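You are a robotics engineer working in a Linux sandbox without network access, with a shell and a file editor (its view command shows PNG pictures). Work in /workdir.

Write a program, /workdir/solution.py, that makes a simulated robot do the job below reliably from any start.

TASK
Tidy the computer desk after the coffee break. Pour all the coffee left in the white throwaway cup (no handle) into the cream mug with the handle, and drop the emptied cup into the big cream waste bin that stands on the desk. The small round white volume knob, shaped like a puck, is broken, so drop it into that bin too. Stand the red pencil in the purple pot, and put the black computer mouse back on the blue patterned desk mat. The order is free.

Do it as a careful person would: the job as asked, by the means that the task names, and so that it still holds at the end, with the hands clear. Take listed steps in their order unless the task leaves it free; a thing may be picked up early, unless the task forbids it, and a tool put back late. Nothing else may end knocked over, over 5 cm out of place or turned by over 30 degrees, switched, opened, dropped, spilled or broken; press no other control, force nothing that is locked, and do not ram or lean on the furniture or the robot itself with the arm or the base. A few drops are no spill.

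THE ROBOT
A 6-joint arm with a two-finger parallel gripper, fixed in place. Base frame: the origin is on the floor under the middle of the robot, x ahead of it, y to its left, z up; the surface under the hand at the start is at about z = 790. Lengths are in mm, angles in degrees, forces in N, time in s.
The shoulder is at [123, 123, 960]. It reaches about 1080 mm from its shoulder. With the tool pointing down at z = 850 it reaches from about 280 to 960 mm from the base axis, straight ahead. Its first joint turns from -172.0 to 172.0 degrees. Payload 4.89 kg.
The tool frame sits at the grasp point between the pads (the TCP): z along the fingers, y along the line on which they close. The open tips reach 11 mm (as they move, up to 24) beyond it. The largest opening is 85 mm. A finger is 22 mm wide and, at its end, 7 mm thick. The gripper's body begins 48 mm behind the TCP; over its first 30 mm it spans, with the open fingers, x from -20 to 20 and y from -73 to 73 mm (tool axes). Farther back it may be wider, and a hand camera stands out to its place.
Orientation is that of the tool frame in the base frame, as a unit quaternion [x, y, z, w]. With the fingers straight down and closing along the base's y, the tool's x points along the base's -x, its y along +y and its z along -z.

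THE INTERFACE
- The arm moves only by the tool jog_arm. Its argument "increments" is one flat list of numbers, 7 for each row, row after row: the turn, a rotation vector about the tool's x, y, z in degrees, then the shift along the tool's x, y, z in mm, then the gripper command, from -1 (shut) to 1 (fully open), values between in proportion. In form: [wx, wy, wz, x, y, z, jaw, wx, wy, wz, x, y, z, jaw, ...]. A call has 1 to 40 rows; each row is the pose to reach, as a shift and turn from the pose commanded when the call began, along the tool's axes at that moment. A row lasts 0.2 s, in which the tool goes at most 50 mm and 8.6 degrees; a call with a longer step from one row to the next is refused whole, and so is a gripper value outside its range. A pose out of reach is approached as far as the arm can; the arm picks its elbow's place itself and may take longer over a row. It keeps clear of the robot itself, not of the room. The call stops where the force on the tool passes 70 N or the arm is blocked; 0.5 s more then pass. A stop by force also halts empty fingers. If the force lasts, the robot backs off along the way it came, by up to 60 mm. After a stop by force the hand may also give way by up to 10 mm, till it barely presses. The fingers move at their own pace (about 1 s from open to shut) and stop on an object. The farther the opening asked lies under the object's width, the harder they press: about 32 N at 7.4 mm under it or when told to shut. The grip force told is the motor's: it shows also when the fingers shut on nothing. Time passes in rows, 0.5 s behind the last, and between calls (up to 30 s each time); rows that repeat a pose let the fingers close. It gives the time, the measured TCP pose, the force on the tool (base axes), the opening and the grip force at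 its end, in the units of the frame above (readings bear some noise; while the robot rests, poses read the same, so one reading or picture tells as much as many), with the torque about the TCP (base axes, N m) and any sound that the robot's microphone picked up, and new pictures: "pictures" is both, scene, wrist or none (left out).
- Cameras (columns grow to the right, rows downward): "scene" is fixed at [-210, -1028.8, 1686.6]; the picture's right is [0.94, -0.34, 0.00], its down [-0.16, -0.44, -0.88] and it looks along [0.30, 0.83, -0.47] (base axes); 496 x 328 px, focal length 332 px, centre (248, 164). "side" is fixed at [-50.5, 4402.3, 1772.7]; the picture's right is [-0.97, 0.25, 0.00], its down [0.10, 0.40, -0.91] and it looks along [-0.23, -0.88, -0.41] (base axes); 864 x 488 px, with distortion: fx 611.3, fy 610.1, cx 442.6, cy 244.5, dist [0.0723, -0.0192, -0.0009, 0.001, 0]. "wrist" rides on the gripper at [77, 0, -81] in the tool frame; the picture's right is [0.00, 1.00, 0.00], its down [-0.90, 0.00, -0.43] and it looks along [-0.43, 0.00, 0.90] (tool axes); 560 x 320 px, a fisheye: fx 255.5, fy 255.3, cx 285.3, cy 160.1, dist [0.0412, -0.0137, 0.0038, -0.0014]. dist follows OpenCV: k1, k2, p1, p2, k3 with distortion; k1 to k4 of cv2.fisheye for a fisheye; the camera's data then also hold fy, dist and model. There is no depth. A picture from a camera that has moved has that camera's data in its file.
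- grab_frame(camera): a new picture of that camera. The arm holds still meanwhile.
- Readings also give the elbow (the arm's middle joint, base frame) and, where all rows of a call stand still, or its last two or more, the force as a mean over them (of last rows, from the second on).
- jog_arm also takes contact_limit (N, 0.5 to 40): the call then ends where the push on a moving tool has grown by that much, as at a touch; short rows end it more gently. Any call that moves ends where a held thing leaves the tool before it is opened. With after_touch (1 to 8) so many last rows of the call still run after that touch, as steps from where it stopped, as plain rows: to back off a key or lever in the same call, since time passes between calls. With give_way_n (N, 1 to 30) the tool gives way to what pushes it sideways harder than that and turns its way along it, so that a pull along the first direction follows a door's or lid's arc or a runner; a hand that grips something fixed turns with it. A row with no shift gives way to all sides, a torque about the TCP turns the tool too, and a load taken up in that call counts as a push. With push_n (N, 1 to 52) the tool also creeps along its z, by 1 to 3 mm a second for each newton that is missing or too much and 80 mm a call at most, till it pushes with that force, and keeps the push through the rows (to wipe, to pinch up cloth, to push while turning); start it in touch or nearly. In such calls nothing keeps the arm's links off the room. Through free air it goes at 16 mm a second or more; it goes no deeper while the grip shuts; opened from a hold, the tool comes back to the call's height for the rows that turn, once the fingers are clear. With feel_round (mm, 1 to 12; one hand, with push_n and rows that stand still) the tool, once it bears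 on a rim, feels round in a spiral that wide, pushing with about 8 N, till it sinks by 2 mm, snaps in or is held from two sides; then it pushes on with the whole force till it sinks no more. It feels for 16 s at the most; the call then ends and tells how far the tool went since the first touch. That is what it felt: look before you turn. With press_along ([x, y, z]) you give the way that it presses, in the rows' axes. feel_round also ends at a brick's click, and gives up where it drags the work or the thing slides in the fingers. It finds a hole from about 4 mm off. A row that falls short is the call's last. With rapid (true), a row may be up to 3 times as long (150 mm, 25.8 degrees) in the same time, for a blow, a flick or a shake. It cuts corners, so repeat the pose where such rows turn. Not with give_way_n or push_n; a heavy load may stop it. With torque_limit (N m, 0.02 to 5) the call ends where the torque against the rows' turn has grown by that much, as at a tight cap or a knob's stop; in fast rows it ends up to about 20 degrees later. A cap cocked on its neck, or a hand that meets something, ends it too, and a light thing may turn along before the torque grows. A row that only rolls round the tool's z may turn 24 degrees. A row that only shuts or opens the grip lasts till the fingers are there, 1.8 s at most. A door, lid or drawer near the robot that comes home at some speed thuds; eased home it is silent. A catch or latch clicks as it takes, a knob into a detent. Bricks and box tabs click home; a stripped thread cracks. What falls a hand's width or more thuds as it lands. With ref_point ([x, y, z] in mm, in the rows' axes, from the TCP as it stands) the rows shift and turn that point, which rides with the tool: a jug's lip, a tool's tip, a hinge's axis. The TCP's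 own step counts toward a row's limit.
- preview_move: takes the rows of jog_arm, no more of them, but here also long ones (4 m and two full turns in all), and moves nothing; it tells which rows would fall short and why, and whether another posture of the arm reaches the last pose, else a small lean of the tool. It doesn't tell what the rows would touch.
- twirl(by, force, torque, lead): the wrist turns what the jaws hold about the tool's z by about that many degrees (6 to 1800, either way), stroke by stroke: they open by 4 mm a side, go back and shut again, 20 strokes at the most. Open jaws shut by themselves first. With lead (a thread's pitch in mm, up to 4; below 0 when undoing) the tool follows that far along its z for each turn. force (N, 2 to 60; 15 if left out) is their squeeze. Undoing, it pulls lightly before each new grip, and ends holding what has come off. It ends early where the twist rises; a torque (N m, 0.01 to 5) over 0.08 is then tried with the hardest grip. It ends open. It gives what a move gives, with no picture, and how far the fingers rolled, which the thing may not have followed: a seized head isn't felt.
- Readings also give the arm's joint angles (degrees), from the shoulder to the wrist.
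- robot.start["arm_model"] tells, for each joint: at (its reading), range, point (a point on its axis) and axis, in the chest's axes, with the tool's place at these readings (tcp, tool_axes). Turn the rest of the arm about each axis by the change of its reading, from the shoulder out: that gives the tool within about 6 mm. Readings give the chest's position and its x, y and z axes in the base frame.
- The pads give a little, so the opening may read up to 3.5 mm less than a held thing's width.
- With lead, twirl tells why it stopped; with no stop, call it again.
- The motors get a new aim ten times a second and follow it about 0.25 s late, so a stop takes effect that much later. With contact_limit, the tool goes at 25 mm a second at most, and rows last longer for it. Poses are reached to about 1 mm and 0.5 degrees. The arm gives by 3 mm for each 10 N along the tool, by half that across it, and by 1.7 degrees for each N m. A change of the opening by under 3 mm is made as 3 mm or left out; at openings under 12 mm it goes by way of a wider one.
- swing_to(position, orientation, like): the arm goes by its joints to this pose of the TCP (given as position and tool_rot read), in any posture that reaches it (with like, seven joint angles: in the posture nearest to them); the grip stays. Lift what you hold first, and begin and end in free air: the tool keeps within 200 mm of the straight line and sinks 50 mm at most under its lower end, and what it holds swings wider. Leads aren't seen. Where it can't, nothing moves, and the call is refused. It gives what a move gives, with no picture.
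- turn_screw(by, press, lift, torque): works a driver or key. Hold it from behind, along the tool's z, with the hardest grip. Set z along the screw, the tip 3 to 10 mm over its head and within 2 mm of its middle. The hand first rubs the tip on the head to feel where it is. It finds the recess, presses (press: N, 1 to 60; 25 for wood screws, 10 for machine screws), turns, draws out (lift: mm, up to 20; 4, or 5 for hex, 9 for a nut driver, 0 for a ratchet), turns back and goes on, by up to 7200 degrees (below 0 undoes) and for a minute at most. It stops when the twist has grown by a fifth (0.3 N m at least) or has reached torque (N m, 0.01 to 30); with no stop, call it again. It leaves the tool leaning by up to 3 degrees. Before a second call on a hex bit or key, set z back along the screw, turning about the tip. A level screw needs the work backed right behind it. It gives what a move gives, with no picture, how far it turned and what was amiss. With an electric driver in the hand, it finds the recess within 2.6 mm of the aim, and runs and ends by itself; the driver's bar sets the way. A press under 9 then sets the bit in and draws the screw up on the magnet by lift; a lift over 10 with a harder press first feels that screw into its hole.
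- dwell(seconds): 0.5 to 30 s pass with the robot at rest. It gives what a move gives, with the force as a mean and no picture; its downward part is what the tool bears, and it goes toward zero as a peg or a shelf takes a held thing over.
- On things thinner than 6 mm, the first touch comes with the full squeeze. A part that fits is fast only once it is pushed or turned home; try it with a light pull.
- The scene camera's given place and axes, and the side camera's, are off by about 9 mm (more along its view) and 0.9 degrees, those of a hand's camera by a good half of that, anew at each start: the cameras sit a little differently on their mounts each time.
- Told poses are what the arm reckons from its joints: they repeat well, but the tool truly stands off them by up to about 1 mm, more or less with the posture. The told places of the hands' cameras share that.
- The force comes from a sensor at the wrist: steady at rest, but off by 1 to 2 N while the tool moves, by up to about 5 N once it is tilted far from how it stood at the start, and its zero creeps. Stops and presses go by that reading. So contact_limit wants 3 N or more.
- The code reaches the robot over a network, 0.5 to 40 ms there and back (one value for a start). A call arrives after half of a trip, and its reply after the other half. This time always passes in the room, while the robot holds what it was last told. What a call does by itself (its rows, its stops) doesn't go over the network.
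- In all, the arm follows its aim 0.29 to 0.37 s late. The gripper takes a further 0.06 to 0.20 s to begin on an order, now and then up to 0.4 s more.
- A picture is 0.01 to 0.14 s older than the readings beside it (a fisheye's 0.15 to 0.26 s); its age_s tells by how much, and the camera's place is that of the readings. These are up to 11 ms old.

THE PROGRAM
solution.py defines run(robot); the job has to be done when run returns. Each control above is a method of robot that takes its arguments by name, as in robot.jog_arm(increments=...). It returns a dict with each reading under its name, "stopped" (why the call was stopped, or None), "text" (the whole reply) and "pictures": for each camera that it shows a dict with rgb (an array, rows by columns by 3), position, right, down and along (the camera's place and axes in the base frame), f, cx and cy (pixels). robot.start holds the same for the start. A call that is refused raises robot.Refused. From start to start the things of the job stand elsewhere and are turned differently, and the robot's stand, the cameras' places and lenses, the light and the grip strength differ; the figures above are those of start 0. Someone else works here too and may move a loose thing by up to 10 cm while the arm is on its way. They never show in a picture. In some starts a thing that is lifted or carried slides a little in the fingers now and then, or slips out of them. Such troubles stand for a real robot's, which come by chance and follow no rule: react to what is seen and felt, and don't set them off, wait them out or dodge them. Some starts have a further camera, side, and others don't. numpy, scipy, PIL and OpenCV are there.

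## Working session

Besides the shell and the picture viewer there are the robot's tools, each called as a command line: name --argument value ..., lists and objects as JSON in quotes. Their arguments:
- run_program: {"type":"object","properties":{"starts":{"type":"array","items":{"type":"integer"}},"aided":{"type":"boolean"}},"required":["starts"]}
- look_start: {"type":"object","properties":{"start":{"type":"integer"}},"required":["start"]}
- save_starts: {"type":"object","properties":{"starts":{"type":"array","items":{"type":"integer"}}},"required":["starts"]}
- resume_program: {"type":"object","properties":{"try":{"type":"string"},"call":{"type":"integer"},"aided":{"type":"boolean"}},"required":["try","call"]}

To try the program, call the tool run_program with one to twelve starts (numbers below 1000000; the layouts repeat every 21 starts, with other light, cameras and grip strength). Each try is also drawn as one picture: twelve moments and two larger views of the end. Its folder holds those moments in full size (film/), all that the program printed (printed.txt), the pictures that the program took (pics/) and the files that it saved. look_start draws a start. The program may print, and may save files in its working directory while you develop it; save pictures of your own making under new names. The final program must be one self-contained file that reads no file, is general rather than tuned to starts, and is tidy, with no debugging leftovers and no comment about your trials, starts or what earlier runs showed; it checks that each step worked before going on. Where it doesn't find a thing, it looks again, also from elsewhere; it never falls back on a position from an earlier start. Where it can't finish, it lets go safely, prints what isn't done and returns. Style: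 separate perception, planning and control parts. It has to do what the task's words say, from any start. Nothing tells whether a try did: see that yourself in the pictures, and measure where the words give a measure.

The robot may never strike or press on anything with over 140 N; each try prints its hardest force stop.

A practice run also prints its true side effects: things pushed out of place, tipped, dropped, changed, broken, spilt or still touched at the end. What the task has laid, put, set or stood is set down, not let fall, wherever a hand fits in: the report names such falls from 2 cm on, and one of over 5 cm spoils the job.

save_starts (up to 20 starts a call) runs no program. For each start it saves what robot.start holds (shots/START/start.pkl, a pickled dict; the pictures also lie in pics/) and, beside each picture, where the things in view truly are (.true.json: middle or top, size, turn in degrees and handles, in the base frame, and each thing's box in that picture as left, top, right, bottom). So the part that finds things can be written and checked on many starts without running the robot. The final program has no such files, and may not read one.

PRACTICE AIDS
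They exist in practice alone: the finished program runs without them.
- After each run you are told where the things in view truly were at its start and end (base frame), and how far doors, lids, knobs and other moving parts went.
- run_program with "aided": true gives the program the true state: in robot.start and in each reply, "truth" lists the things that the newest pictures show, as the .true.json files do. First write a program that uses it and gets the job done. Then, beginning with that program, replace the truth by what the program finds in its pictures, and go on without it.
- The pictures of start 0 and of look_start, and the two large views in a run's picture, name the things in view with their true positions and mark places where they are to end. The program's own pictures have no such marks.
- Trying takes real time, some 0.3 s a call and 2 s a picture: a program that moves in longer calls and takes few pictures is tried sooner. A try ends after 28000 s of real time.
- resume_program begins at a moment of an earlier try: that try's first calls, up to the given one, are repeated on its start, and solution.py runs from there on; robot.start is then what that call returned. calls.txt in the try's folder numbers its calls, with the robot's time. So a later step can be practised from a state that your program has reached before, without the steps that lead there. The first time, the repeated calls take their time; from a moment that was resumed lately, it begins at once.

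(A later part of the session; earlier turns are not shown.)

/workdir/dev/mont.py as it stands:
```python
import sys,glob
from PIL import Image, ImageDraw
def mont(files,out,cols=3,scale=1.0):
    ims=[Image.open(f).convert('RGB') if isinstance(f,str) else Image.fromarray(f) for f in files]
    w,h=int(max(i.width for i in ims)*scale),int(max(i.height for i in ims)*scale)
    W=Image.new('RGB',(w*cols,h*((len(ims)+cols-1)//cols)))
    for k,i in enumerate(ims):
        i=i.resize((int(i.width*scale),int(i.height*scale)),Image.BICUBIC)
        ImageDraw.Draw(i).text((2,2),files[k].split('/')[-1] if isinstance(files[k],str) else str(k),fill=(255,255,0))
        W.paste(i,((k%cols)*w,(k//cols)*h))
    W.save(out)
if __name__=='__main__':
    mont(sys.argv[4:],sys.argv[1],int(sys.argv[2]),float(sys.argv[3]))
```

resume_program --try "013_start4" --call 44 --aided true

```text
start 4: the program ran to its end; ended at 128 s after 7 calls; force stops 0; side effects: cup is still touched; picture: runs/014_start4/film.png
truly, at the start (base frame, mm): mixing cup middle [530.0, 210.0, 833.0], turned 180.0 degrees; mug middle [590.0, 32.0, 840.0], turned -90.0 degrees; volume knob middle [610.0, 530.0, 807.0], turned 180.0 degrees; pencil middle [500.0, 430.0, 797.0], turned -90.0 degrees; printed pot top [620.0, 350.0, 797.0], turned 180.0 degrees; fan test stand middle [-909.0, 3494.0, 893.0], turned 0.0 degrees; computer mouse middle [686.0, -309.0, 808.0], turned 85.0 degrees; desk mat middle [595.0, 180.0, 791.0], turned 180.0 degrees
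truly, at the end (base frame, mm): mixing cup middle [584.0, 209.0, 900.0], turned 161.0 degrees; mug middle [590.0, 32.0, 840.0], turned -90.0 degrees; volume knob middle [509.0, -495.0, 815.0], turned -67.0 degrees; printed pot top [620.0, 350.0, 797.0], turned 180.0 degrees; fan test stand middle [-909.0, 3494.0, 893.0], turned 0.0 degrees; computer mouse middle [686.0, -309.0, 808.0], turned 85.0 degrees; desk mat middle [595.0, 180.0, 791.0], turned 180.0 degrees; printed pot middle [620.0, 350.0, 853.0], turned 180.0 degrees; keyboard middle [725.0, 80.0, 808.0], turned -90.0 degrees; wrist rest middle [495.0, 0.0, 799.0], turned 180.0 degrees; memory stick middle [843.0, 232.0, 819.0], turned -90.0 degrees; memory stick middle [843.0, 254.0, 815.0], turned -90.0 degrees; memory stick middle [843.0, 276.0, 819.0], turned -90.0 degrees; memory stick middle [843.0, 298.0, 815.0], turned -90.0 degrees; memory stick hub middle [845.0, 265.0, 798.0], turned -90.0 degrees; standing desk top top [600.0, 0.0, 790.0], turned -90.0 degrees
truly, parts that move: middle computer fan turns from 0 (shut) to 360 (open) degrees: 0 at the start, 0 to 0 on the way, 0 at the end; top computer fan turns from 0 (shut) to 360 (open) degrees: 0 at the start, 0 to 0 on the way, 0 at the end; bottom computer fan turns from 0 (shut) to 360 (open) degrees: 0 at the start, 0 to 0 on the way, 0 at the end
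      held cup: true-believed in tool [10.1  0.2  0.7] tilt 108 believed 116
      held cup: true-believed in tool [9.8 0.  0.7] tilt 26 believed 30
      held cup: true-believed in tool [9.4 0.1 0.7] tilt 37 believed 41
end t 127.7 calls 8 real 174
```

```bash
cd /workdir; ls; ls runs 2>/dev/null | tail -5; wc -l parts/*; cat dev/lib.py; cat dev/m_pour.py
```

```text
dev
parts
pics
runs
shots
solution.py
start0
view
010_start1
011_start2
012_start3
013_start4
014_start4
   31 parts/00_head.py
  389 parts/10_geometry.py
  409 parts/20_perception.py
  270 parts/30_planning.py
  104 parts/40_control.py
  264 parts/50_job.py
 1467 total
import glob,pickle,sys,time,json
import numpy as np, cv2
sys.path.insert(0,'/workdir/dev')
from mont import mont
def source(upto='99'):
    return ''.join(open(f).read() for f in sorted(glob.glob('/workdir/parts/*.py')) if f.split('/')[-1][:2]<=upto)
import types
S=types.ModuleType('S'); sys.modules['S']=S
open('/tmp/S.py','w').write(source())
exec(compile(source(),'/tmp/S.py','exec'),S.__dict__)
def log(run):
    return pickle.load(open(glob.glob(f'/workdir/runs/{run}*/log.pkl')[0],'rb'))
def views(L):
    V=[];w=85
    for l in L:
        w=l.get('width',w)
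        if 'wrist' in l.get('pictures',{}):
            v=S.View(l['pictures']['wrist'],w); v.reply=l; V.append(v)
    return V
TN={'mixing cup':'cup','mug':'mug','volume knob':'knob','pencil':'pencil','printed pot':'pot','computer mouse':'mouse','cream waste bin':'bin','desk mat':'mat'}
def truth(items):
    T={}
    for t in items:
        n=TN.get(t['name'])
        if not n: continue
        c=np.array(t.get('centre',t.get('top')),float)
        if n=='mug': c=c-19*S.heading(t['yaw'])
        T[n]=dict(c=c,yaw=t['yaw']+(90 if n=='mouse' else 0),tilt=t.get('tilt',0),raw=t)
    return T
def draw(v,things,col=(0,255,0),k=2,img=None):
    im=cv2.resize(v.rgb,None,fx=k,fy=k,interpolation=cv2.INTER_CUBIC) if img is None else img
    for t in things:
        line=S.apply(t.pose,t.shape.outline(t.local(v.eye)[None],16)[0])
        for p in (v.project(line)+.5)*k-.5:
            if np.isfinite(p).all() and abs(p).max()<5000: cv2.circle(im,(int(round(p[0])),int(round(p[1]))),1,col,-1)
    return im
def err(th,t):
    d=th.middle-t['c']; s=f"{d[0]:.1f},{d[1]:.1f}"
    if th.name=='mouse' or th.name=='mat': s+=f" a{S.wrap(S.bearing(th.pose[:3,0])-t['yaw'],180 if th.name=='mouse' else 90):.1f}"
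    if th.name=='mug': s+=f" a{S.wrap(S.bearing(th.pose[:3,0])-t['yaw']):.0f}"
    if th.name=='pencil': s+=f" a{S.wrap(S.bearing(th.axis)-t['yaw'],180):.1f}"
    return s
def show(run,a,b,out='/workdir/view/a.png',cols=3,scale=1.0,over=True,pick=None):
    L=log(run); ims=[]; w=85
    for i,l in enumerate(L):
        w=l.get('width',w)
        if 'dev' in l and (a<=i<=b if pick is None else i in pick):
            v=S.View(l['pictures']['wrist'],w); d=l['dev']; v.mount=d['mount']
            th=[S.Thing(n,S.SHAPES[n],p) for n,p in d['things'].items()]
            if d['load']: th.append(S.Thing(d['load'][0],S.SHAPES[d['load'][0]],d['pose']@d['load'][1]))
            im=v.rgb.copy()
            if over:
                for t in th:
                    line=S.apply(t.pose,t.shape.outline(t.local(v.eye)[None],8)[0])
                    for p in v.project(line):
                        if 0<=p[0]<559 and 0<=p[1]<319: im[int(p[1]+.5),int(p[0]+.5)]=(0,255,0)
            cv2.putText(im,f"#{i} "+' '.join(d['caller'][-2:]),(30,14),0,.45,(255,255,0)); ims.append(im)
    mont(ims,out,cols,scale)
SPEED,LIP=5,-8
def MAIN(job):
    a=job.arm; mug=job.desk.things['mug']; facing=bearing(a.held.pose[:3,0])
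    def tipping(f,l): return [shifted(p,(LIP+12)*heading(facing)) for p in job.plan.pouring(mug,a.hand,facing,np.linspace(f,l,int(abs(l-f)/3)+1))]
    a.follow(line(a.pose,*tipping(25,116)),(30,SPEED)); a.pause(2); a.view()
    a.follow(line(a.pose,*tipping(116,30)),LADEN); a.view()
    v=job.look_at(mug.foot-60*heading(facing),230,slant=30,facing=facing)
```

```bash
cd /workdir; cat parts/00_head.py parts/10_geometry.py
```

```text
"""Tidy the computer desk after the coffee break.

The knob goes into the bin, the coffee into the mug and the emptied cup into the bin, the pencil
into the pot and the mouse onto the mat. Everything is found with the wrist camera.

Parts: geometry (poses, shapes, the arm), perception (pictures to poses), planning (poses to
paths), control (paths to robot calls) and the job itself. Lengths are in mm, angles in degrees,
poses are 4 x 4 matrices in the base frame.
"""
from dataclasses import dataclass, field, replace
from functools import cached_property
from itertools import combinations, product

import cv2
import numpy as np
from scipy import ndimage
from scipy.optimize import least_squares
from scipy.spatial.transform import Rotation, Slerp


class Trouble(Exception):
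    """An attempt went wrong; it may be worth another."""


class Dropped(Trouble):
    """The thing in the hand is gone; `thing` is where it would be had it stayed."""

    def __init__(self, thing):
        super().__init__(f"the {thing.name} slipped out of the fingers")
        self.thing = thing


# --------------------------------------------------------------------------------------------------
# Geometry
# --------------------------------------------------------------------------------------------------

X, Y, UP = np.eye(3)


def unit(v):
    return v / (np.linalg.norm(v, axis=-1, keepdims=True) + 1e-12)


def heading(angle):
    return np.array([np.cos(np.radians(angle)), np.sin(np.radians(angle)), 0.0])


def bearing(v):
    return np.degrees(np.arctan2(v[1], v[0]))


def wrap(angle, period=360.0):
    return (angle + period / 2) % period - period / 2


def turn(axis, angle):
    return Rotation.from_rotvec(np.radians(angle) * np.asarray(axis, float)).as_matrix()


def pose(place=(0, 0, 0), axes=np.eye(3)):
    result = np.eye(4)
    result[:3, :3], result[:3, 3] = axes, place
    return result


def shifted(start, by):
    return pose(start[:3, 3] + by, start[:3, :3])


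def apply(frame, points):
    return np.asarray(points, float) @ frame[:3, :3].T + frame[:3, 3]


def gap(a, b):
    """The distance and the angle between two poses."""
    cosine = (np.trace(a[:3, :3].T @ b[:3, :3]) - 1) / 2
    return np.linalg.norm(a[:3, 3] - b[:3, 3]), np.degrees(np.arccos(np.clip(cosine, -1, 1)))


def ring(radius, height, count):
    angles = np.linspace(0, 2 * np.pi, count, endpoint=False)
    return np.c_[radius * np.cos(angles), radius * np.sin(angles), np.full(count, float(height))]


# Each shape has its origin in the middle of its underside. `outline` gives, for N eyes, closed
# lines that run anticlockwise round what the eye sees; `balls` and `distance` are for clearances.

@dataclass(frozen=True)
class Cone:
    """A round body about its z axis. With a `band`, only the wall between two levels is outlined."""
    foot: float
    top: float
    height: float
    band: tuple = ()

    def radius(self, level):
        return self.foot + (self.top - self.foot) * level / self.height

    @property
    def girth(self):
        return self.radius(0.6 * self.height)

    def outline(self, eyes, steps):
        flat, eye_level = np.hypot(eyes[:, :1], eyes[:, 1:2]) + 1e-9, eyes[:, 2:]
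        half = np.arccos(np.clip(self.radius(eye_level) / flat, -1, 1))
        share = np.arange(steps) / steps
        near, far = half * (2 * share - 1), half + 2 * (np.pi - half) * share
        low, high = self.band or (0, self.height)
        angles = np.hstack([np.where((eye_level < low) & (not self.band), -far, near), half + 0 * share,
                            np.where((eye_level > high) & (not self.band), far, -near), -half + 0 * share])
        angles = angles + np.arctan2(eyes[:, 1:2], eyes[:, :1])
        levels = low + (high - low) * np.where(half > 0, np.r_[0 * share, share, 1 + 0 * share, 1 - share], 1)
        radii = self.radius(levels)
        return np.stack([radii * np.cos(angles), radii * np.sin(angles), levels], -1)

    @cached_property
    def balls(self):
        if self.top < 10:
            return np.array([[0, 0, z, self.top] for z in np.linspace(0, self.height, 16)])
        rings = [ring(self.radius(z) - 4, z, 12) for z in np.linspace(4, self.height - 4, 5)]
        return np.c_[np.vstack(rings), np.full(60, 4.0)]

    def distance(self, points):
        """From points to the wall; the top counts as open."""
        offset = np.stack([np.hypot(points[..., 0], points[..., 1]) - self.foot, points[..., 2]], -1)
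        wall = np.array([self.top - self.foot, self.height])
        along = np.clip(offset @ wall / (wall @ wall), 0, 1)
        return np.linalg.norm(offset - along[..., None] * wall, axis=-1)


@dataclass(frozen=True)
class Egg:
    """An ellipsoid that is long along x."""
    length: float
    width: float
    height: float

    @property
    def girth(self):
        return self.width / 2

    def outline(self, eyes, steps):
        half = np.array([self.length, self.width, self.height]) / 2
        eyes = eyes / half - UP
        inverse = 1 / (eyes ** 2).sum(1, keepdims=True)
        first = unit(np.cross(eyes, X))
        second = np.cross(unit(eyes), first)
        circle = ring(1, 0, 4 * steps)
        rim = circle[:, :1] * first[:, None] + circle[:, 1:2] * second[:, None]
        return ((eyes * inverse)[:, None] + np.sqrt(np.maximum(1 - inverse, 0))[:, None] * rim + UP) * half

    @cached_property
    def balls(self):
        radius = self.height / 2
        spots = ring(1, radius, 12) * [self.length / 2 - radius, self.width / 2 - radius, 1]
        return np.c_[spots, np.full(12, radius)]

    def distance(self, points):
        offsets = points[..., None, :] - self.balls[:, :3]
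        return (np.linalg.norm(offsets, axis=-1) - self.balls[:, 3]).min(-1)


@dataclass(frozen=True)
class Block:
    """A box; its outline is that of its top."""
    length: float
    width: float
    height: float

    def outline(self, eyes, steps):
        corners = np.array([[1, -1, 2], [1, 1, 2], [-1, 1, 2], [-1, -1, 2], [1, -1, 2]]) / 2
        line = np.vstack([np.linspace(a, b, steps, endpoint=False) for a, b in zip(corners, corners[1:])])
        return np.tile(line * [self.length, self.width, self.height], (len(eyes), 1, 1))

    def distance(self, points):
        half = np.array([self.length, self.width, self.height]) / 2
        outside = np.abs(points - half * UP) - half
        return np.linalg.norm(np.maximum(outside, 0), axis=-1) + np.minimum(outside.max(-1), 0)


@dataclass(frozen=True, eq=False)
class Thing:
    name: str
    shape: object
    pose: np.ndarray

    @property
    def foot(self):
        return self.pose[:3, 3]

    @property
    def axis(self):
        return self.pose[:3, 2]

    @property
    def middle(self):
        return self.foot + self.axis * self.shape.height / 2

    @property
    def top(self):
        return self.foot + self.axis * self.shape.height

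    @property
    def upright(self):
        return self.axis[2] > 0.9

    def moved(self, by):
        return replace(self, pose=by @ self.pose)

    def local(self, points):
        return (points - self.foot) @ self.pose[:3, :3]

    def distance(self, points):
        return self.shape.distance(self.local(points))


SHAPES = {
    "bin": Cone(77, 100, 235),
    "mug": Cone(37.5, 41, 95),
    "cup": Cone(29, 35.3, 80),
    "pot": Cone(28, 34, 120),
    "knob": Cone(21, 21.5, 27),
    "pencil": Cone(3.7, 3.7, 174),
    "mouse": Egg(116, 66, 38),
}
HANDLE = Block(40, 16, 88)
MAT = Block(300, 840, 3)
DESK_HEIGHT = 790.0


def standing(name, place, angle=0.0):
    return Thing(name, SHAPES[name], pose(place, turn(UP, angle)))


def lying(name, place, angle):
    """A round thing on its side, with its middle over `place` and its top towards `angle`."""
    shape = SHAPES[name]
    taper = np.degrees(np.arctan2(shape.top - shape.foot, shape.height))
    foot = place + shape.foot * UP - shape.height / 2 * heading(angle)
    return Thing(name, shape, pose(foot, turn(UP, angle) @ turn(Y, 90 - taper)))


def displacement(before, after):
    """The shift and the turn about the vertical that took a resting thing to where it is now."""
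    angle = 0.0
    if before.name == "mouse" or not before.upright:
        column = 0 if before.name == "mouse" else 2
        angle = wrap(bearing(after.pose[:3, column]) - bearing(before.pose[:3, column]), 180)
    return pose(after.middle, turn(UP, angle)) @ pose(-before.middle)


def as_held(thing, grasp):
    """A resting thing in the tool frame: centred by the fingers, and with its y axis along theirs."""
    facing = bearing(np.cross(UP, grasp[:3, 1]))
    if thing.name == "pencil":
        thing = lying("pencil", thing.middle - thing.shape.foot * UP, facing)
    elif thing.upright:
        thing = standing(thing.name, thing.foot, facing)
    held = thing.moved(np.linalg.inv(grasp))
    return held.moved(pose(-held.middle[1] * Y))


@dataclass
class Desk:
    """What is known of the desk. The mat's x axis points away from the robot."""
    mat: Thing
    things: dict = field(default_factory=dict)
    clutter: list = field(default_factory=list)

    def at(self, ahead, left, up=0.0):
        """Points given from the middle of the mat."""
        return apply(self.mat.pose, np.stack(np.broadcast_arrays(ahead, left, up), -1))

    def grid(self, ahead, left, step):
        """Points on the desk top, over two ranges from the middle of the mat."""
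        return self.at(*np.meshgrid(np.arange(*ahead, step), np.arange(*left, step), indexing="ij"))

    def dropped(self, points):
        """Points moved up or down onto the desk, the mat or the clutter."""
        level = np.full(points.shape[:-1], DESK_HEIGHT)
        for block in [self.mat, *self.clutter]:
            over = (np.abs(block.local(points)[..., :2]) < [block.shape.length / 2, block.shape.width / 2]).all(-1)
            level = np.maximum(level, over * block.top[2])
        return np.concatenate([points[..., :2], level[..., None]], -1)

    def besides(self, *names):
        """The things other than those named, with the mug's handle as one of its own."""
        others = [thing for name, thing in self.things.items() if name not in names]
        return others + [Thing("mug", HANDLE, thing.pose @ pose(58 * X)) for thing in others if thing.name == "mug"]


# The hand. Its camera sits on the tool's +x side.

FULL_OPENING = 85.0
FINGER_WIDTH = 22.0
CAMERA_LEAN = 25.4
CAMERA = pose([77, 0, -81], turn(Y, -CAMERA_LEAN) @ turn(UP, 90))


def hand_axes(facing, lean=0.0, bank=0.0):
    """Tool axes: fingers down with the camera towards `facing`, then swung that way by `lean`
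    and sideways by `bank`."""
    return turn(UP, facing) @ turn(X, bank) @ turn(Y, -lean) @ np.diag([1.0, -1.0, -1.0])


def fingertip(opening):
    """How far the tips reach beyond the TCP."""
    return 11 + 13 * (1 - (min(opening, FULL_OPENING) / FULL_OPENING) ** 2.6)


def finger_boxes(opening):
    """The corners of boxes round the fingers and their links."""
    tip, half = fingertip(opening), opening / 2
    boxes = [((-12, 12), (half - 1, half + 9), (tip - 45, tip + 1)),
             ((-14, 14), (half - 1, half + 30), (tip - 90, tip - 37)),
             ((-14, 14), (half, 70), (tip - 90, tip - 66))]
    return [np.array(list(product(*box))) * [1, side, 1] for box in boxes for side in (-1, 1)]


def finger_balls(opening):
    tip, half = fingertip(opening), opening / 2
    return np.array([[x, side * (half + 4), tip - back, 5.0]
                     for side in (-1, 1) for x in (-6, 6) for back in (5, 15, 25, 35)])


def hand_balls(opening):
    tip, half = fingertip(opening), opening / 2
    balls = [[0, 0, z, 41.0] for z in (-112, -140, -170, -205, -242, -265)]
    balls += [[83, 0, -93, 22.0], [56, 0, -104, 17.0]]
    for side in (-1, 1):
        balls += [[x, side * (half + 14), tip - 48, 13.0] for x in (-7, 7)]
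        balls += [[0, side * 51, -68, 22.0], [0, side * 48, -90, 22.0], [0, side * 18, -69, 21.0]]
    return np.array(balls)


class Kinematics:
    """The six-joint arm in its elbow-up posture, sized from the robot's own description."""

    def __init__(self, start):
        model = start["arm_model"]
        used = [k for k, (low, high) in enumerate(model["range"]) if high > low]
        self.limits = np.array(model["range"])[used]
        base, shoulder, elbow, wrist, wrist_2, wrist_3 = np.array(model["point"])[used]
        across = np.array(model["axis"][used[1]])
        self.base = base + start["chest position"]
        self.shoulder_offset = (shoulder - base) @ across
        self.wrist_offset = (wrist_2 - base) @ across
        self.upper_arm = np.linalg.norm(np.cross(elbow - shoulder, across))
        self.forearm = np.linalg.norm(np.cross(wrist - elbow, across))
        self.wrist_link = np.linalg.norm(np.cross(wrist_3 - wrist_2, model["axis"][used[5]]))
        self.tool_length = (model["tcp"] - wrist_2) @ model["axis"][used[5]]

    @staticmethod
    def _plane(swivel):
        zero = np.zeros_like(swivel)
        return (np.stack([np.cos(swivel), np.sin(swivel), zero], -1),
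                np.stack([-np.sin(swivel), np.cos(swivel), zero], -1))

    def joints(self, poses):
        """Joint angles for N poses; NaN where a pose is out of reach."""
        x, z = poses[:, :3, 0], poses[:, :3, 2]
        centre = poses[:, :3, 3] - self.tool_length * z - self.base
        with np.errstate(invalid="ignore"):
            swivel = np.arctan2(centre[:, 1], centre[:, 0])
            swivel -= np.arcsin(self.wrist_offset / np.hypot(centre[:, 0], centre[:, 1]))
            out, across = self._plane(swivel)
            link = unit(np.cross(z, across))
            wrist = centre - self.wrist_link * link
            reach, rise = (wrist * out).sum(1), wrist[:, 2]
            a, b = self.upper_arm, self.forearm
            elbow = np.arccos((reach ** 2 + rise ** 2 - a * a - b * b) / (2 * a * b))
            side = np.arccos((z * across).sum(1))
        shoulder = np.arctan2(reach, rise) - np.arctan2(b * np.sin(elbow), a + b * np.cos(elbow))
        bend = shoulder + elbow - np.arctan2(-link[:, 2], (link * out).sum(1))
        roll = np.arctan2((np.cross(x, link) * z).sum(1), -(link * x).sum(1))
        angles = np.degrees(np.stack([swivel, shoulder, elbow, bend, side, roll], 1))
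        middle = self.limits.mean(1)
        return middle + wrap(angles - middle)

    def comfortable(self, angles):
        """Whether joint angles keep clear of their limits, of a stretched elbow, of a locked wrist
        and of folding the hand against the forearm."""
        low, high = self.limits[:, 0] + 6, self.limits[:, 1] - 6
        low[2], low[4], high[3] = 15, 15, 235
        bend, side, roll = angles[:, 3:].T
        fold_limit = np.where(bend > 205, 122, np.where(np.abs(roll + 48) < 32, 151, 143))
        return ((angles > low) & (angles < high)).all(1) & (side < fold_limit)

    def _chain(self, angles):
        swivel, shoulder, elbow, bend = np.radians(angles[:, :4]).T
        out, across = self._plane(swivel)

        def pointing(from_vertical):
            return np.sin(from_vertical)[:, None] * out + np.cos(from_vertical)[:, None] * UP

        elbow_place = self.base + self.upper_arm * pointing(shoulder)
        wrist_place = elbow_place + self.forearm * pointing(shoulder + elbow)
        return across, elbow_place, wrist_place, pointing(shoulder + elbow - bend + np.pi / 2)

    def poses(self, angles):
        across, _, wrist, link = self._chain(angles)
        side, roll = np.radians(angles[:, 4:5]), np.radians(angles[:, 5:6])
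        z = np.sin(side) * np.cross(across, link) + np.cos(side) * across
        x = -link * np.cos(roll) + np.cross(link, z) * np.sin(roll)
        place = wrist + self.wrist_offset * across + self.wrist_link * link + self.tool_length * z
        result = np.tile(np.eye(4), (len(angles), 1, 1))
        result[:, :3] = np.stack([x, np.cross(z, x), z, place], -1)
        return result

    def link_balls(self, angles):
        """Balls round the long links and round the wrist: two pairs of centres and radii."""
        across, elbow, wrist, link = self._chain(angles)
        aside = self.shoulder_offset * across
        links = [(self.base + aside + share * (elbow - self.base), 58) for share in np.linspace(0, 1, 7)]
        links += [(elbow, 62)] + [(elbow + share * (wrist - elbow), 45) for share in np.linspace(0.15, 1, 11)]
        wrists = [(wrist + step * across, 45) for step in (-25, 35, 80)]
        wrists += [(wrist + self.wrist_offset * across + step * link, 44) for step in (-25, 15, 55)]
        return [(np.stack([centre for centre, _ in group], 1), np.array([radius for _, radius in group], float))
                for group in (links, wrists)]
```

```bash
cd /workdir; cat parts/20_perception.py
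```

```text
# --------------------------------------------------------------------------------------------------
# Perception
# --------------------------------------------------------------------------------------------------

def blueness(r, g, b):
    return 2.5 * (b - (r + g) / 2) / (b + (r + g) / 2 + 20)


def paleness(r, g, b):
    return np.clip(np.log(r + g + 20) - 1.5 * np.maximum(np.log((b + 5) / (r + 5)), 0), 4.0, 5.8) - 4.0


def purpleness(r, g, b):
    return np.log((b + 4) / (g + 4)) + 2 * np.clip(np.log((r + 4) / (g + 4)), -0.2, 0.15)


def redness(r, g, b):
    return 4 * np.maximum((r - g - 0.3 * np.maximum(b - g, 0)) / (r + g + b + 30), 0)


def greenness(r, g, b):
    return np.log(g + 20)


def greyness(r, g, b):
    """High on neutral black; lower on the brown desk and on the blue mat."""
    warmth = np.log((cv2.GaussianBlur(r, (0, 0), 1.2) + 3) / (cv2.GaussianBlur(b, (0, 0), 1.2) + 3))
    return -6 * np.minimum(np.where(warmth > -0.15, warmth, -0.3 - warmth), 0.35)


COLOURS = {"mat": blueness, "bin": paleness, "mug": paleness, "cup": paleness, "knob": paleness,
           "pot": purpleness, "pencil": redness, "mouse": greyness}
COLOURED_PARTS = {"bin": replace(SHAPES["bin"], band=(0, 219)), "pencil": replace(SHAPES["pencil"], band=(19, 155))}
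DESK_TOP = (-190, 200), (-860, 470)
KEYBOARD, WRIST_REST = 28.0, 12.0
MAT_BLUE = 0.4
EDGE = 0.25


class View:
    """One picture of the wrist camera with its fisheye model. `mount` corrects the told pose."""

    def __init__(self, picture, opening):
        self.rgb = np.asarray(picture["rgb"])
        axes = Rotation.from_matrix(np.c_[picture["right"], picture["down"], picture["along"]])
        self.told = pose(picture["position"], axes.as_matrix())
        self.focal = np.array([picture["f"], picture["fy"]])
        self.centre = np.array([picture["cx"], picture["cy"]])
        self.lens = np.r_[np.array(picture["dist"])[::-1], 1]
        self.opening = opening
        self.mount = np.eye(4)
        self.colours = {}

    @property
    def pose(self):
        return self.told @ self.mount

    @property
    def eye(self):
        return self.pose[:3, 3]

    def _bend(self, angle):
        return angle * np.polyval(self.lens, angle ** 2)

    def _pixels(self, local):
        off_axis = np.hypot(local[..., 0], local[..., 1]) + 1e-9
        angle = np.minimum(np.arctan2(off_axis, local[..., 2]), 1.5)
        return self.centre + self.focal * local[..., :2] * (self._bend(angle) / off_axis)[..., None]

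    def project(self, points):
        return self._pixels((points - self.eye) @ self.pose[:3, :3])

    def sight_lines(self, pixels):
        """Unit vectors in the camera's own axes."""
        flat = (pixels - self.centre) / self.focal
        angles = np.linspace(0, 1.5, 600)
        angle = np.interp(np.linalg.norm(flat, axis=-1), self._bend(angles), angles)[..., None]
        return np.concatenate([unit(flat) * np.sin(angle), np.cos(angle)], -1)

    @property
    def blind(self):
        """The pixels that show the hand itself or lie outside the lens's circle."""
        rows, columns = np.indices(self.rgb.shape[:2])
        mask = np.hypot(columns - self.centre[0], rows - self.centre[1]) > 1.1 * self.focal[0]
        mask = mask.astype(np.uint8)
        to_camera = np.linalg.inv(CAMERA @ self.mount)
        for corners in finger_boxes(self.opening):
            cv2.fillConvexPoly(mask, cv2.convexHull(self._pixels(apply(to_camera, corners)).astype(np.int32)), 1)
        return mask > 0

    def covered(self, things, margin):
        """The pixels within the outlines of things."""
        mask = np.zeros(self.rgb.shape[:2], np.uint8)
        for thing in things:
            line = apply(thing.pose, thing.shape.outline(thing.local(self.eye)[None], 16)[0])
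            if ((line - self.eye) @ self.pose[:3, 2]).min() > 0:
                pixels = [np.round(self.project(line)).astype(np.int32)]
                cv2.fillPoly(mask, pixels, 1)
                cv2.polylines(mask, pixels, True, 1, 2 * margin + 1)
        return mask > 0

    def layer(self, colour, others=()):
        if colour not in self.colours:
            self.colours[colour] = colour(*cv2.split(self.rgb.astype(np.float32)))
        return Layer(self, np.where(self.blind | self.covered(others, 2), np.nan, self.colours[colour]))


@dataclass
class Layer:
    """How much each pixel of a view has a certain colour; NaN where that is hidden."""
    view: View
    values: np.ndarray

    def at(self, points):
        pixels = self.view.project(points.reshape(-1, 3))
        values = ndimage.map_coordinates(self.values, pixels.T[::-1], order=1, cval=np.nan)
        return values.reshape(points.shape[:-1])

    def across_outline(self, shape, poses, steps, offsets, grain):
        """Samples across the outline of a shape in N poses, at offsets from inside to outside.
        These count in pixels, or in steps of `grain` where pixels are finer. Also gives the
        outline's points, their outward steps and the lengths that they stand for."""
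        eye = self.view.eye
        eyes = np.einsum("nij,ni->nj", poses[:, :3, :3], eye - poses[:, :3, 3])
        line = shape.outline(eyes, steps) @ poses[:, :3, :3].transpose(0, 2, 1) + poses[:, None, :3, 3]
        following = np.roll(line, -1, axis=1)
        points = (line + following) / 2
        pixel = np.maximum(np.linalg.norm(eye - points, axis=-1, keepdims=True) / self.view.focal[0], grain)
        outward = np.cross(following - line, unit(eye - points))
        lengths = np.linalg.norm(outward / pixel, axis=-1)
        outward = unit(outward) * pixel
        return self.at(points[:, :, None] + outward[:, :, None] * offsets[:, None]), points, outward, lengths


def twist(change):
    """The pose for three shifts and a rotation vector."""
    return pose(change[:3], Rotation.from_rotvec(change[3:6], degrees=True).as_matrix())


def matched_sight_lines(views):
    """For each pair of views, the sight lines to the spots that both show, and which are blue."""
    sift, matcher, spots = cv2.SIFT_create(contrastThreshold=0.015), cv2.BFMatcher(), []
    for view in views:
        keys, marks = sift.detectAndCompute(cv2.cvtColor(view.rgb, cv2.COLOR_RGB2GRAY), np.uint8(~view.blind))
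        if len(keys) > 10:
            pixels = np.array([key.pt for key in keys]) - 0.25
            blue = ndimage.minimum_filter(view.layer(blueness).values > MAT_BLUE, 9)
            spots.append((view, view.sight_lines(pixels), marks, blue[tuple(pixels.T[::-1].astype(int))]))
    for (a, lines_a, marks_a, blue), (b, lines_b, marks_b, _) in combinations(spots, 2):
        pairs = [(best.queryIdx, best.trainIdx) for best, second in matcher.knnMatch(marks_a, marks_b, k=2)
                 if best.distance < 0.7 * second.distance]
        if pairs and np.linalg.norm(a.eye - b.eye) > 40:
            in_a, in_b = np.array(pairs).T
            yield a, lines_a[in_a], b, lines_b[in_b], blue[in_a]


def calibrate(views):
    """How the camera sits on its mount: sight lines to one spot must meet, blue ones on the mat."""
    matches = list(matched_sight_lines(views))
    spread = np.array([5, 5, 5, 0.5, 0.5, 0.5])

    def errors(change):
        mount, found = twist(change), [0.2 * change / spread]
        for a, lines_a, b, lines_b, blue in matches:
            ends = [(view.told @ mount, lines) for view, lines in ((a, lines_a), (b, lines_b))]
            (eye_a, rays_a), (eye_b, rays_b) = ((at[:3, 3], lines @ at[:3, :3].T) for at, lines in ends)
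            fan_a, fan_b = np.cross(unit(eye_b - eye_a), rays_a), np.cross(unit(eye_b - eye_a), rays_b)
            found.append(a.focal[0] * (fan_a * rays_b).sum(1) / np.sqrt((fan_a ** 2 + fan_b ** 2).sum(1)))
            hits = [eye + rays * (DESK_HEIGHT + MAT.height - eye[2]) / np.minimum(rays[:, 2:], -0.05)
                    for eye, rays in ((eye_a, rays_a[blue]), (eye_b, rays_b[blue]))]
            found.append((hits[0] - hits[1]) @ unit(eye_b - eye_a) / 4)
        return np.concatenate(found)

    change = np.zeros(6)
    for tolerance in (3.0, 1.0, 0.3):
        change = least_squares(errors, change, loss="cauchy", f_scale=tolerance, x_scale=spread, max_nfev=40).x
    return twist(change)


@dataclass
class Sighting:
    """A fitted thing, the share of its outline that is in view, and how much of that lies on edges."""
    thing: Thing
    in_view: float
    support: float

    @property
    def sure(self):
        return self.in_view > 0.3 and self.support > 0.72


def contrast(layers, thing, poses, step):
    """How well a thing's outline, in each of N poses, parts the colour inside from that outside."""
    shape = COLOURED_PARTS.get(thing.name, thing.shape)
    score, seen = np.zeros(len(poses)), np.full(len(poses), 0.25 * len(layers))
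    for layer in layers:
        samples, _, _, lengths = layer.across_outline(shape, poses, 6, np.array([-2.5, 2.5]), 0.3 * step)
        fall = samples[..., 0] - samples[..., 1]
        weights = np.isfinite(fall) * lengths / (lengths.sum(1, keepdims=True) + 1e-9)
        score += (weights * np.clip(np.nan_to_num(fall) / 0.5, -1, 1)).sum(1)
        seen += weights.sum(1)
    return score / seen


def edges(layer, thing, grain):
    """Where the colour falls off near a thing's outline: points, steps, offsets, strengths, lengths."""
    shape, offsets = COLOURED_PARTS.get(thing.name, thing.shape), np.arange(-7, 7.1, 0.5)
    samples, points, outward, lengths = (
        part[0] for part in layer.across_outline(shape, thing.pose[None], 20, offsets, grain))
    fall, offsets = np.maximum(np.nan_to_num(samples[:, :-6] - samples[:, 6:]), 0), offsets[3:-3]
    best = offsets[np.argmax(fall / (1 + (offsets / 5) ** 2), axis=1)]
    peak = fall * (np.abs(offsets - best[:, None]) < 1.6)
    found = (peak ** 3 @ offsets) / ((peak ** 3).sum(1) + 1e-12)
    visible = np.isfinite(samples[:, 9:-9]).all(1)
    return points, outward, found, peak.max(1), lengths * visible, lengths


def fit(layers, thing, spread, grains=(2.0, 1.5, 1.0, 0.5, 0, 0)):
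    """Moves a thing onto the edges near its outline. `spread` is how far it may be off, as shifts
    along and turns about its own axes. The outline may also swell by a pixel, as blur makes it."""
    change, swell, start = np.zeros(6), 0.0, thing.pose
    for grain in grains:
        parts = zip(*(edges(layer, thing, grain) for layer in layers))
        points, outward, found, strength, visible, lengths = map(np.concatenate, parts)
        per_mm = outward @ thing.pose[:3, :3] / ((outward ** 2).sum(1, keepdims=True) + 1e-12)
        slopes = np.c_[per_mm, np.radians(np.cross(thing.local(points), per_mm))] * spread
        misfit = found - swell
        for tolerance in (4.0, 2.0, 1.0, 0.7):
            weights = 0.3 * visible * np.clip(strength / EDGE - 0.5, 0, 1) / (1 + (misfit / tolerance) ** 2)
            step = np.linalg.solve((slopes.T * weights) @ slopes + np.eye(6), (slopes.T * weights) @ (found - swell) - change)
            swell = np.clip(weights @ (found - slopes @ step) / (weights.sum() + 3), -1, 1)
            misfit = found - swell - slopes @ step
        change += step
        thing = replace(thing, pose=start @ twist(change * spread))
    on_edge = (strength > EDGE) & (np.abs(misfit) < 1.2 + 0.8 / np.maximum(np.linalg.norm(outward, axis=1), 0.2))
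    return Sighting(thing, visible.sum() / (lengths.sum() + 1e-9), visible @ on_edge / (visible.sum() + 1e-9))


def settle(layers, thing):
    """Fits a thing that rests on a level surface."""
    vertical = np.abs(thing.pose[2, :3]) > 0.7
    return fit(layers, thing, np.r_[12.0 * ~vertical, 12.0 * vertical])


def best_guesses(layers, stances, places, step):
    """The few most promising ways of putting one of the stances at one of the places."""
    scores = np.zeros((len(stances), len(places)))
    for row, stance in zip(scores, stances):
        poses = np.tile(stance.pose, (len(places), 1, 1))
        poses[:, :3, 3] += places
        row[:] = contrast(layers, stance, poses, step)
    for _ in range(4):
        which, where = np.unravel_index(np.argmax(scores), scores.shape)
        if scores[which, where] > 0.1:
            yield stances[which].moved(pose(places[where]))
        scores[:, np.linalg.norm(places - places[where], axis=1) < 2.5 * step] = 0


def best_sighting(layers, guesses):
    sightings = [settle(layers, guess) for guess in guesses]
    return max((sighting for sighting in sightings if sighting.sure), default=None,
               key=lambda sighting: sighting.support + 0.2 * sighting.in_view)


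def patches(mask, points, least_area):
    """Middle, long direction, length and width of each patch of a mask over a grid of points."""
    labels, count = ndimage.label(mask, np.ones((3, 3)))
    cell = np.linalg.norm(points[1, 0, :2] - points[0, 0, :2])
    for label in 1 + np.flatnonzero(np.bincount(labels.ravel(), minlength=count + 1)[1:] * cell ** 2 > least_area):
        middle, (length, width), angle = cv2.minAreaRect(points[labels == label][:, :2].astype(np.float32))
        yield np.r_[middle, 0], angle + 90 * (width > length), max(length, width) + cell, min(length, width) + cell


def blend(layers, points):
    """The mean over the layers that show each point; 0 where none does."""
    samples = np.array([layer.at(points) for layer in layers])
    return np.nansum(samples, 0) / np.maximum(np.isfinite(samples).sum(0), 1)


def find_mat(views):
    layers = [view.layer(blueness) for view in views]
    points = np.stack(np.meshgrid(np.arange(150, 1200, 6), np.arange(-1000, 1000, 6), [DESK_HEIGHT], indexing="ij"), -1)[:, :, 0]
    found = list(patches(blend(layers, points) > MAT_BLUE, points, 50000))
    if not found:
        return None
    middle, angle, _, _ = max(found, key=lambda patch: patch[2] * patch[3])
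    stances = [Thing("mat", MAT, pose(axes=turn(UP, wrap(angle + 90, 180) + off))) for off in np.arange(-9, 10, 1.5)]
    places = middle + np.array(list(product(range(-60, 61, 12), range(-96, 97, 12), [DESK_HEIGHT])))
    sightings = [settle(layers, guess) for guess in best_guesses(layers, stances, places, 16)]
    best = max(sightings, key=lambda sighting: sighting.support * sighting.in_view, default=None)
    return best.thing if best and best.support > 0.5 else None


def agreement(patterns):
    """How alike the fine detail of several pictures of one plane is, up to 1."""
    details = []
    for pattern in patterns:
        seen = np.isfinite(pattern)
        fine, coarse = (ndimage.gaussian_filter(np.nan_to_num(pattern), blur)
                        / (ndimage.gaussian_filter(1.0 * seen, blur) + 1e-6) for blur in (0.8, 3))
        details.append(np.where(seen, fine - coarse, np.nan))
    power, others = np.nansum(np.square(details), 0), np.isfinite(details).sum(0) - 1
    shared = np.nansum(details, 0) ** 2 - power
    return ndimage.uniform_filter(shared, 11) / (ndimage.uniform_filter(power * others, 11) + 1e-5)


def find_clutter(views, desk):
    """What else lies on the mat: things that hide its blue, and blue ones that stand above it."""
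    points = desk.grid((6 - MAT.length / 2, MAT.length / 2 - 4), (6 - MAT.width / 2, MAT.width / 2 - 4), 2)
    layers = [(view.layer(blueness, desk.besides()), view.layer(greenness)) for view in views]
    flat, high = points + MAT.height * UP, points + (MAT.height + WRIST_REST) * UP
    on_mat, above = (agreement([np.where(blue.at(plane) > MAT_BLUE, green.at(plane), np.nan) for blue, green in layers])
                     for plane in (flat, high))
    blues = np.array([blue.at(flat) for blue, _ in layers])
    hidden = ndimage.binary_opening((blues < MAT_BLUE).any(0) & ~(blues > MAT_BLUE).any(0), iterations=4)
    raised = ndimage.binary_opening(ndimage.gaussian_filter(above - on_mat, 3) > 0.1, iterations=8) & ~hidden
    return [Thing("clutter", Block(length + edge, width + edge, height), pose(middle + desk.mat.top[2] * UP, turn(UP, angle)))
            for mask, height, edge in ((hidden, KEYBOARD, 6), (raised, WRIST_REST, -12))
            for middle, angle, length, width in patches(mask, points, 4000)]


def with_handle(mug, views):
    """The mug, turned so that its x axis points to the handle."""
    angles = np.arange(0, 360, 5)
    bars = np.array([[mug.foot + 70 * heading(angle) + level * UP for level in (40, 50, 60)] for angle in angles])
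    pale = np.array([view.layer(paleness).at(bars).mean(1) for view in views])
    scores = np.ma.masked_invalid(pale).min(0).filled(0)
    return standing("mug", mug.foot, angles[np.argmax(ndimage.uniform_filter1d(scores, 3, mode="wrap"))])


def pencil_guesses(layers, desk):
    points = desk.dropped(desk.grid(*DESK_TOP, 2)) + 4 * UP
    for middle, angle, length, width in patches(blend(layers, points) > 0.35, points, 200):
        if 70 < length < 200 and width < 30:
            yield lying("pencil", desk.dropped(middle), angle)


def find(name, views, desk, held=(), toppled=False):
    """Looks for a thing where it was last seen, then near there, or else all over the desk."""
    layers = [view.layer(COLOURS[name], [*desk.besides(name), *held]) for view in views]
    last = desk.things.get(name)
    sighting = best_sighting(layers, [last]) if last else None
    if sighting is None and name == "pencil":
        sighting = best_sighting(layers, pencil_guesses(layers, desk))
    elif sighting is None:
        step = 14 if name == "bin" else 9
        places = desk.dropped(desk.grid(*DESK_TOP, step)).reshape(-1, 3)
        if last:
            places = places[np.linalg.norm(places - last.middle, axis=1) < 130 + last.shape.height / 2]
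        stances = [standing(name, 0 * UP, angle) for angle in range(0, 180, 20 if name == "mouse" else 180)]
        if toppled and name != "mouse":
            stances += [lying(name, 0 * UP, angle) for angle in range(0, 360 if name == "cup" else 180, 30)]
        sighting = best_sighting(layers, best_guesses(layers, stances, places, step))
    return sighting and sighting.thing


def find_in_hand(load, view):
    """Where a held thing sits now. It can hardly move along its y axis, on which the fingers close."""
    layers = [view.layer(COLOURS[load.name])]
    guesses = [replace(load, pose=load.pose @ pose(slide * UP, turn(Y, swing)))
               for slide in (0, -8, 8) for swing in (0, -8, 8)]
    sightings = [fit(layers, guess, np.array([3, 1, 6, 1, 4, 0])) for guess in guesses]
    best = max(sightings, key=lambda sighting: sighting.support - 0.002 * sum(gap(sighting.thing.pose, load.pose)))
    return best.thing if best.in_view > 0.3 and best.support > 0.5 else None


def brightness(r, g, b):
    return (r + g + b) / 3


def holds_coffee(vessel, view):
    """Whether the floor of a cup or mug, seen through its mouth, is far darker than its rim."""
    shape = vessel.shape
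    floor = np.vstack([ring(share * shape.foot, 6, 24) for share in (0.2, 0.45, 0.7)])
    eye = vessel.local(view.eye)
    at_mouth = floor + (eye - floor) * (shape.height - 6) / (eye[2] - 6)
    floor = floor[np.hypot(at_mouth[:, 0], at_mouth[:, 1]) < shape.top - 7]
    layer = view.layer(brightness)
    below, rim = (layer.at(apply(vessel.pose, points)) for points in (floor, ring(shape.top - 4, shape.height - 8, 36)))
    if min(np.isfinite(below).sum(), np.isfinite(rim).sum()) < 5:
        return None
    return np.nanpercentile(below, 30) / np.nanmedian(rim)


def litter_area(waste_bin, view):
    """How much of the bin's dark floor is covered by something lighter, in mm squared."""
    cells = np.array(list(product(range(-66, 67, 3), range(-66, 67, 3), [25])))
    shades = view.layer(brightness).at(apply(waste_bin.pose, cells[np.hypot(cells[:, 0], cells[:, 1]) < 66]))
    shades = shades[np.isfinite(shades)]
    return 9.0 * (shades > 1.5 * np.percentile(shades, 20) + 6).sum() if len(shades) else 0.0


def pencil_in_pot(pot, view):
    """The pencil as it stands in the pot, if there is a red streak that rises out of its mouth."""
    shape, layer, best, best_score = SHAPES["pencil"], view.layer(redness), None, 0.2
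    tops = np.vstack([ring(pot.shape.top - inset, pot.shape.height, 48) for inset in (7, 14, 22)])
    feet = np.vstack([ring(radius, 4, 12) for radius in (10, pot.shape.foot - 4)])
    for foot in feet:
        axes = unit(tops - foot)
        line = apply(pot.pose, foot + axes[:, None] * np.arange(95, 150, 4)[:, None])
        aside = 9 * unit(np.cross(line - view.eye, axes[:, None] @ pot.pose[:3, :3].T))
        streak = layer.at(line) - np.fmax(layer.at(line + aside), layer.at(line - aside))
        scores = np.clip(np.nan_to_num(streak), -0.6, 0.6).mean(1)
        if scores.max() > best_score:
            tilt = Rotation.align_vectors(axes[np.argmax(scores)], UP)[0].as_matrix()
            best, best_score = Thing("pencil", shape, pot.pose @ pose(foot, tilt)), scores.max()
    return best
```

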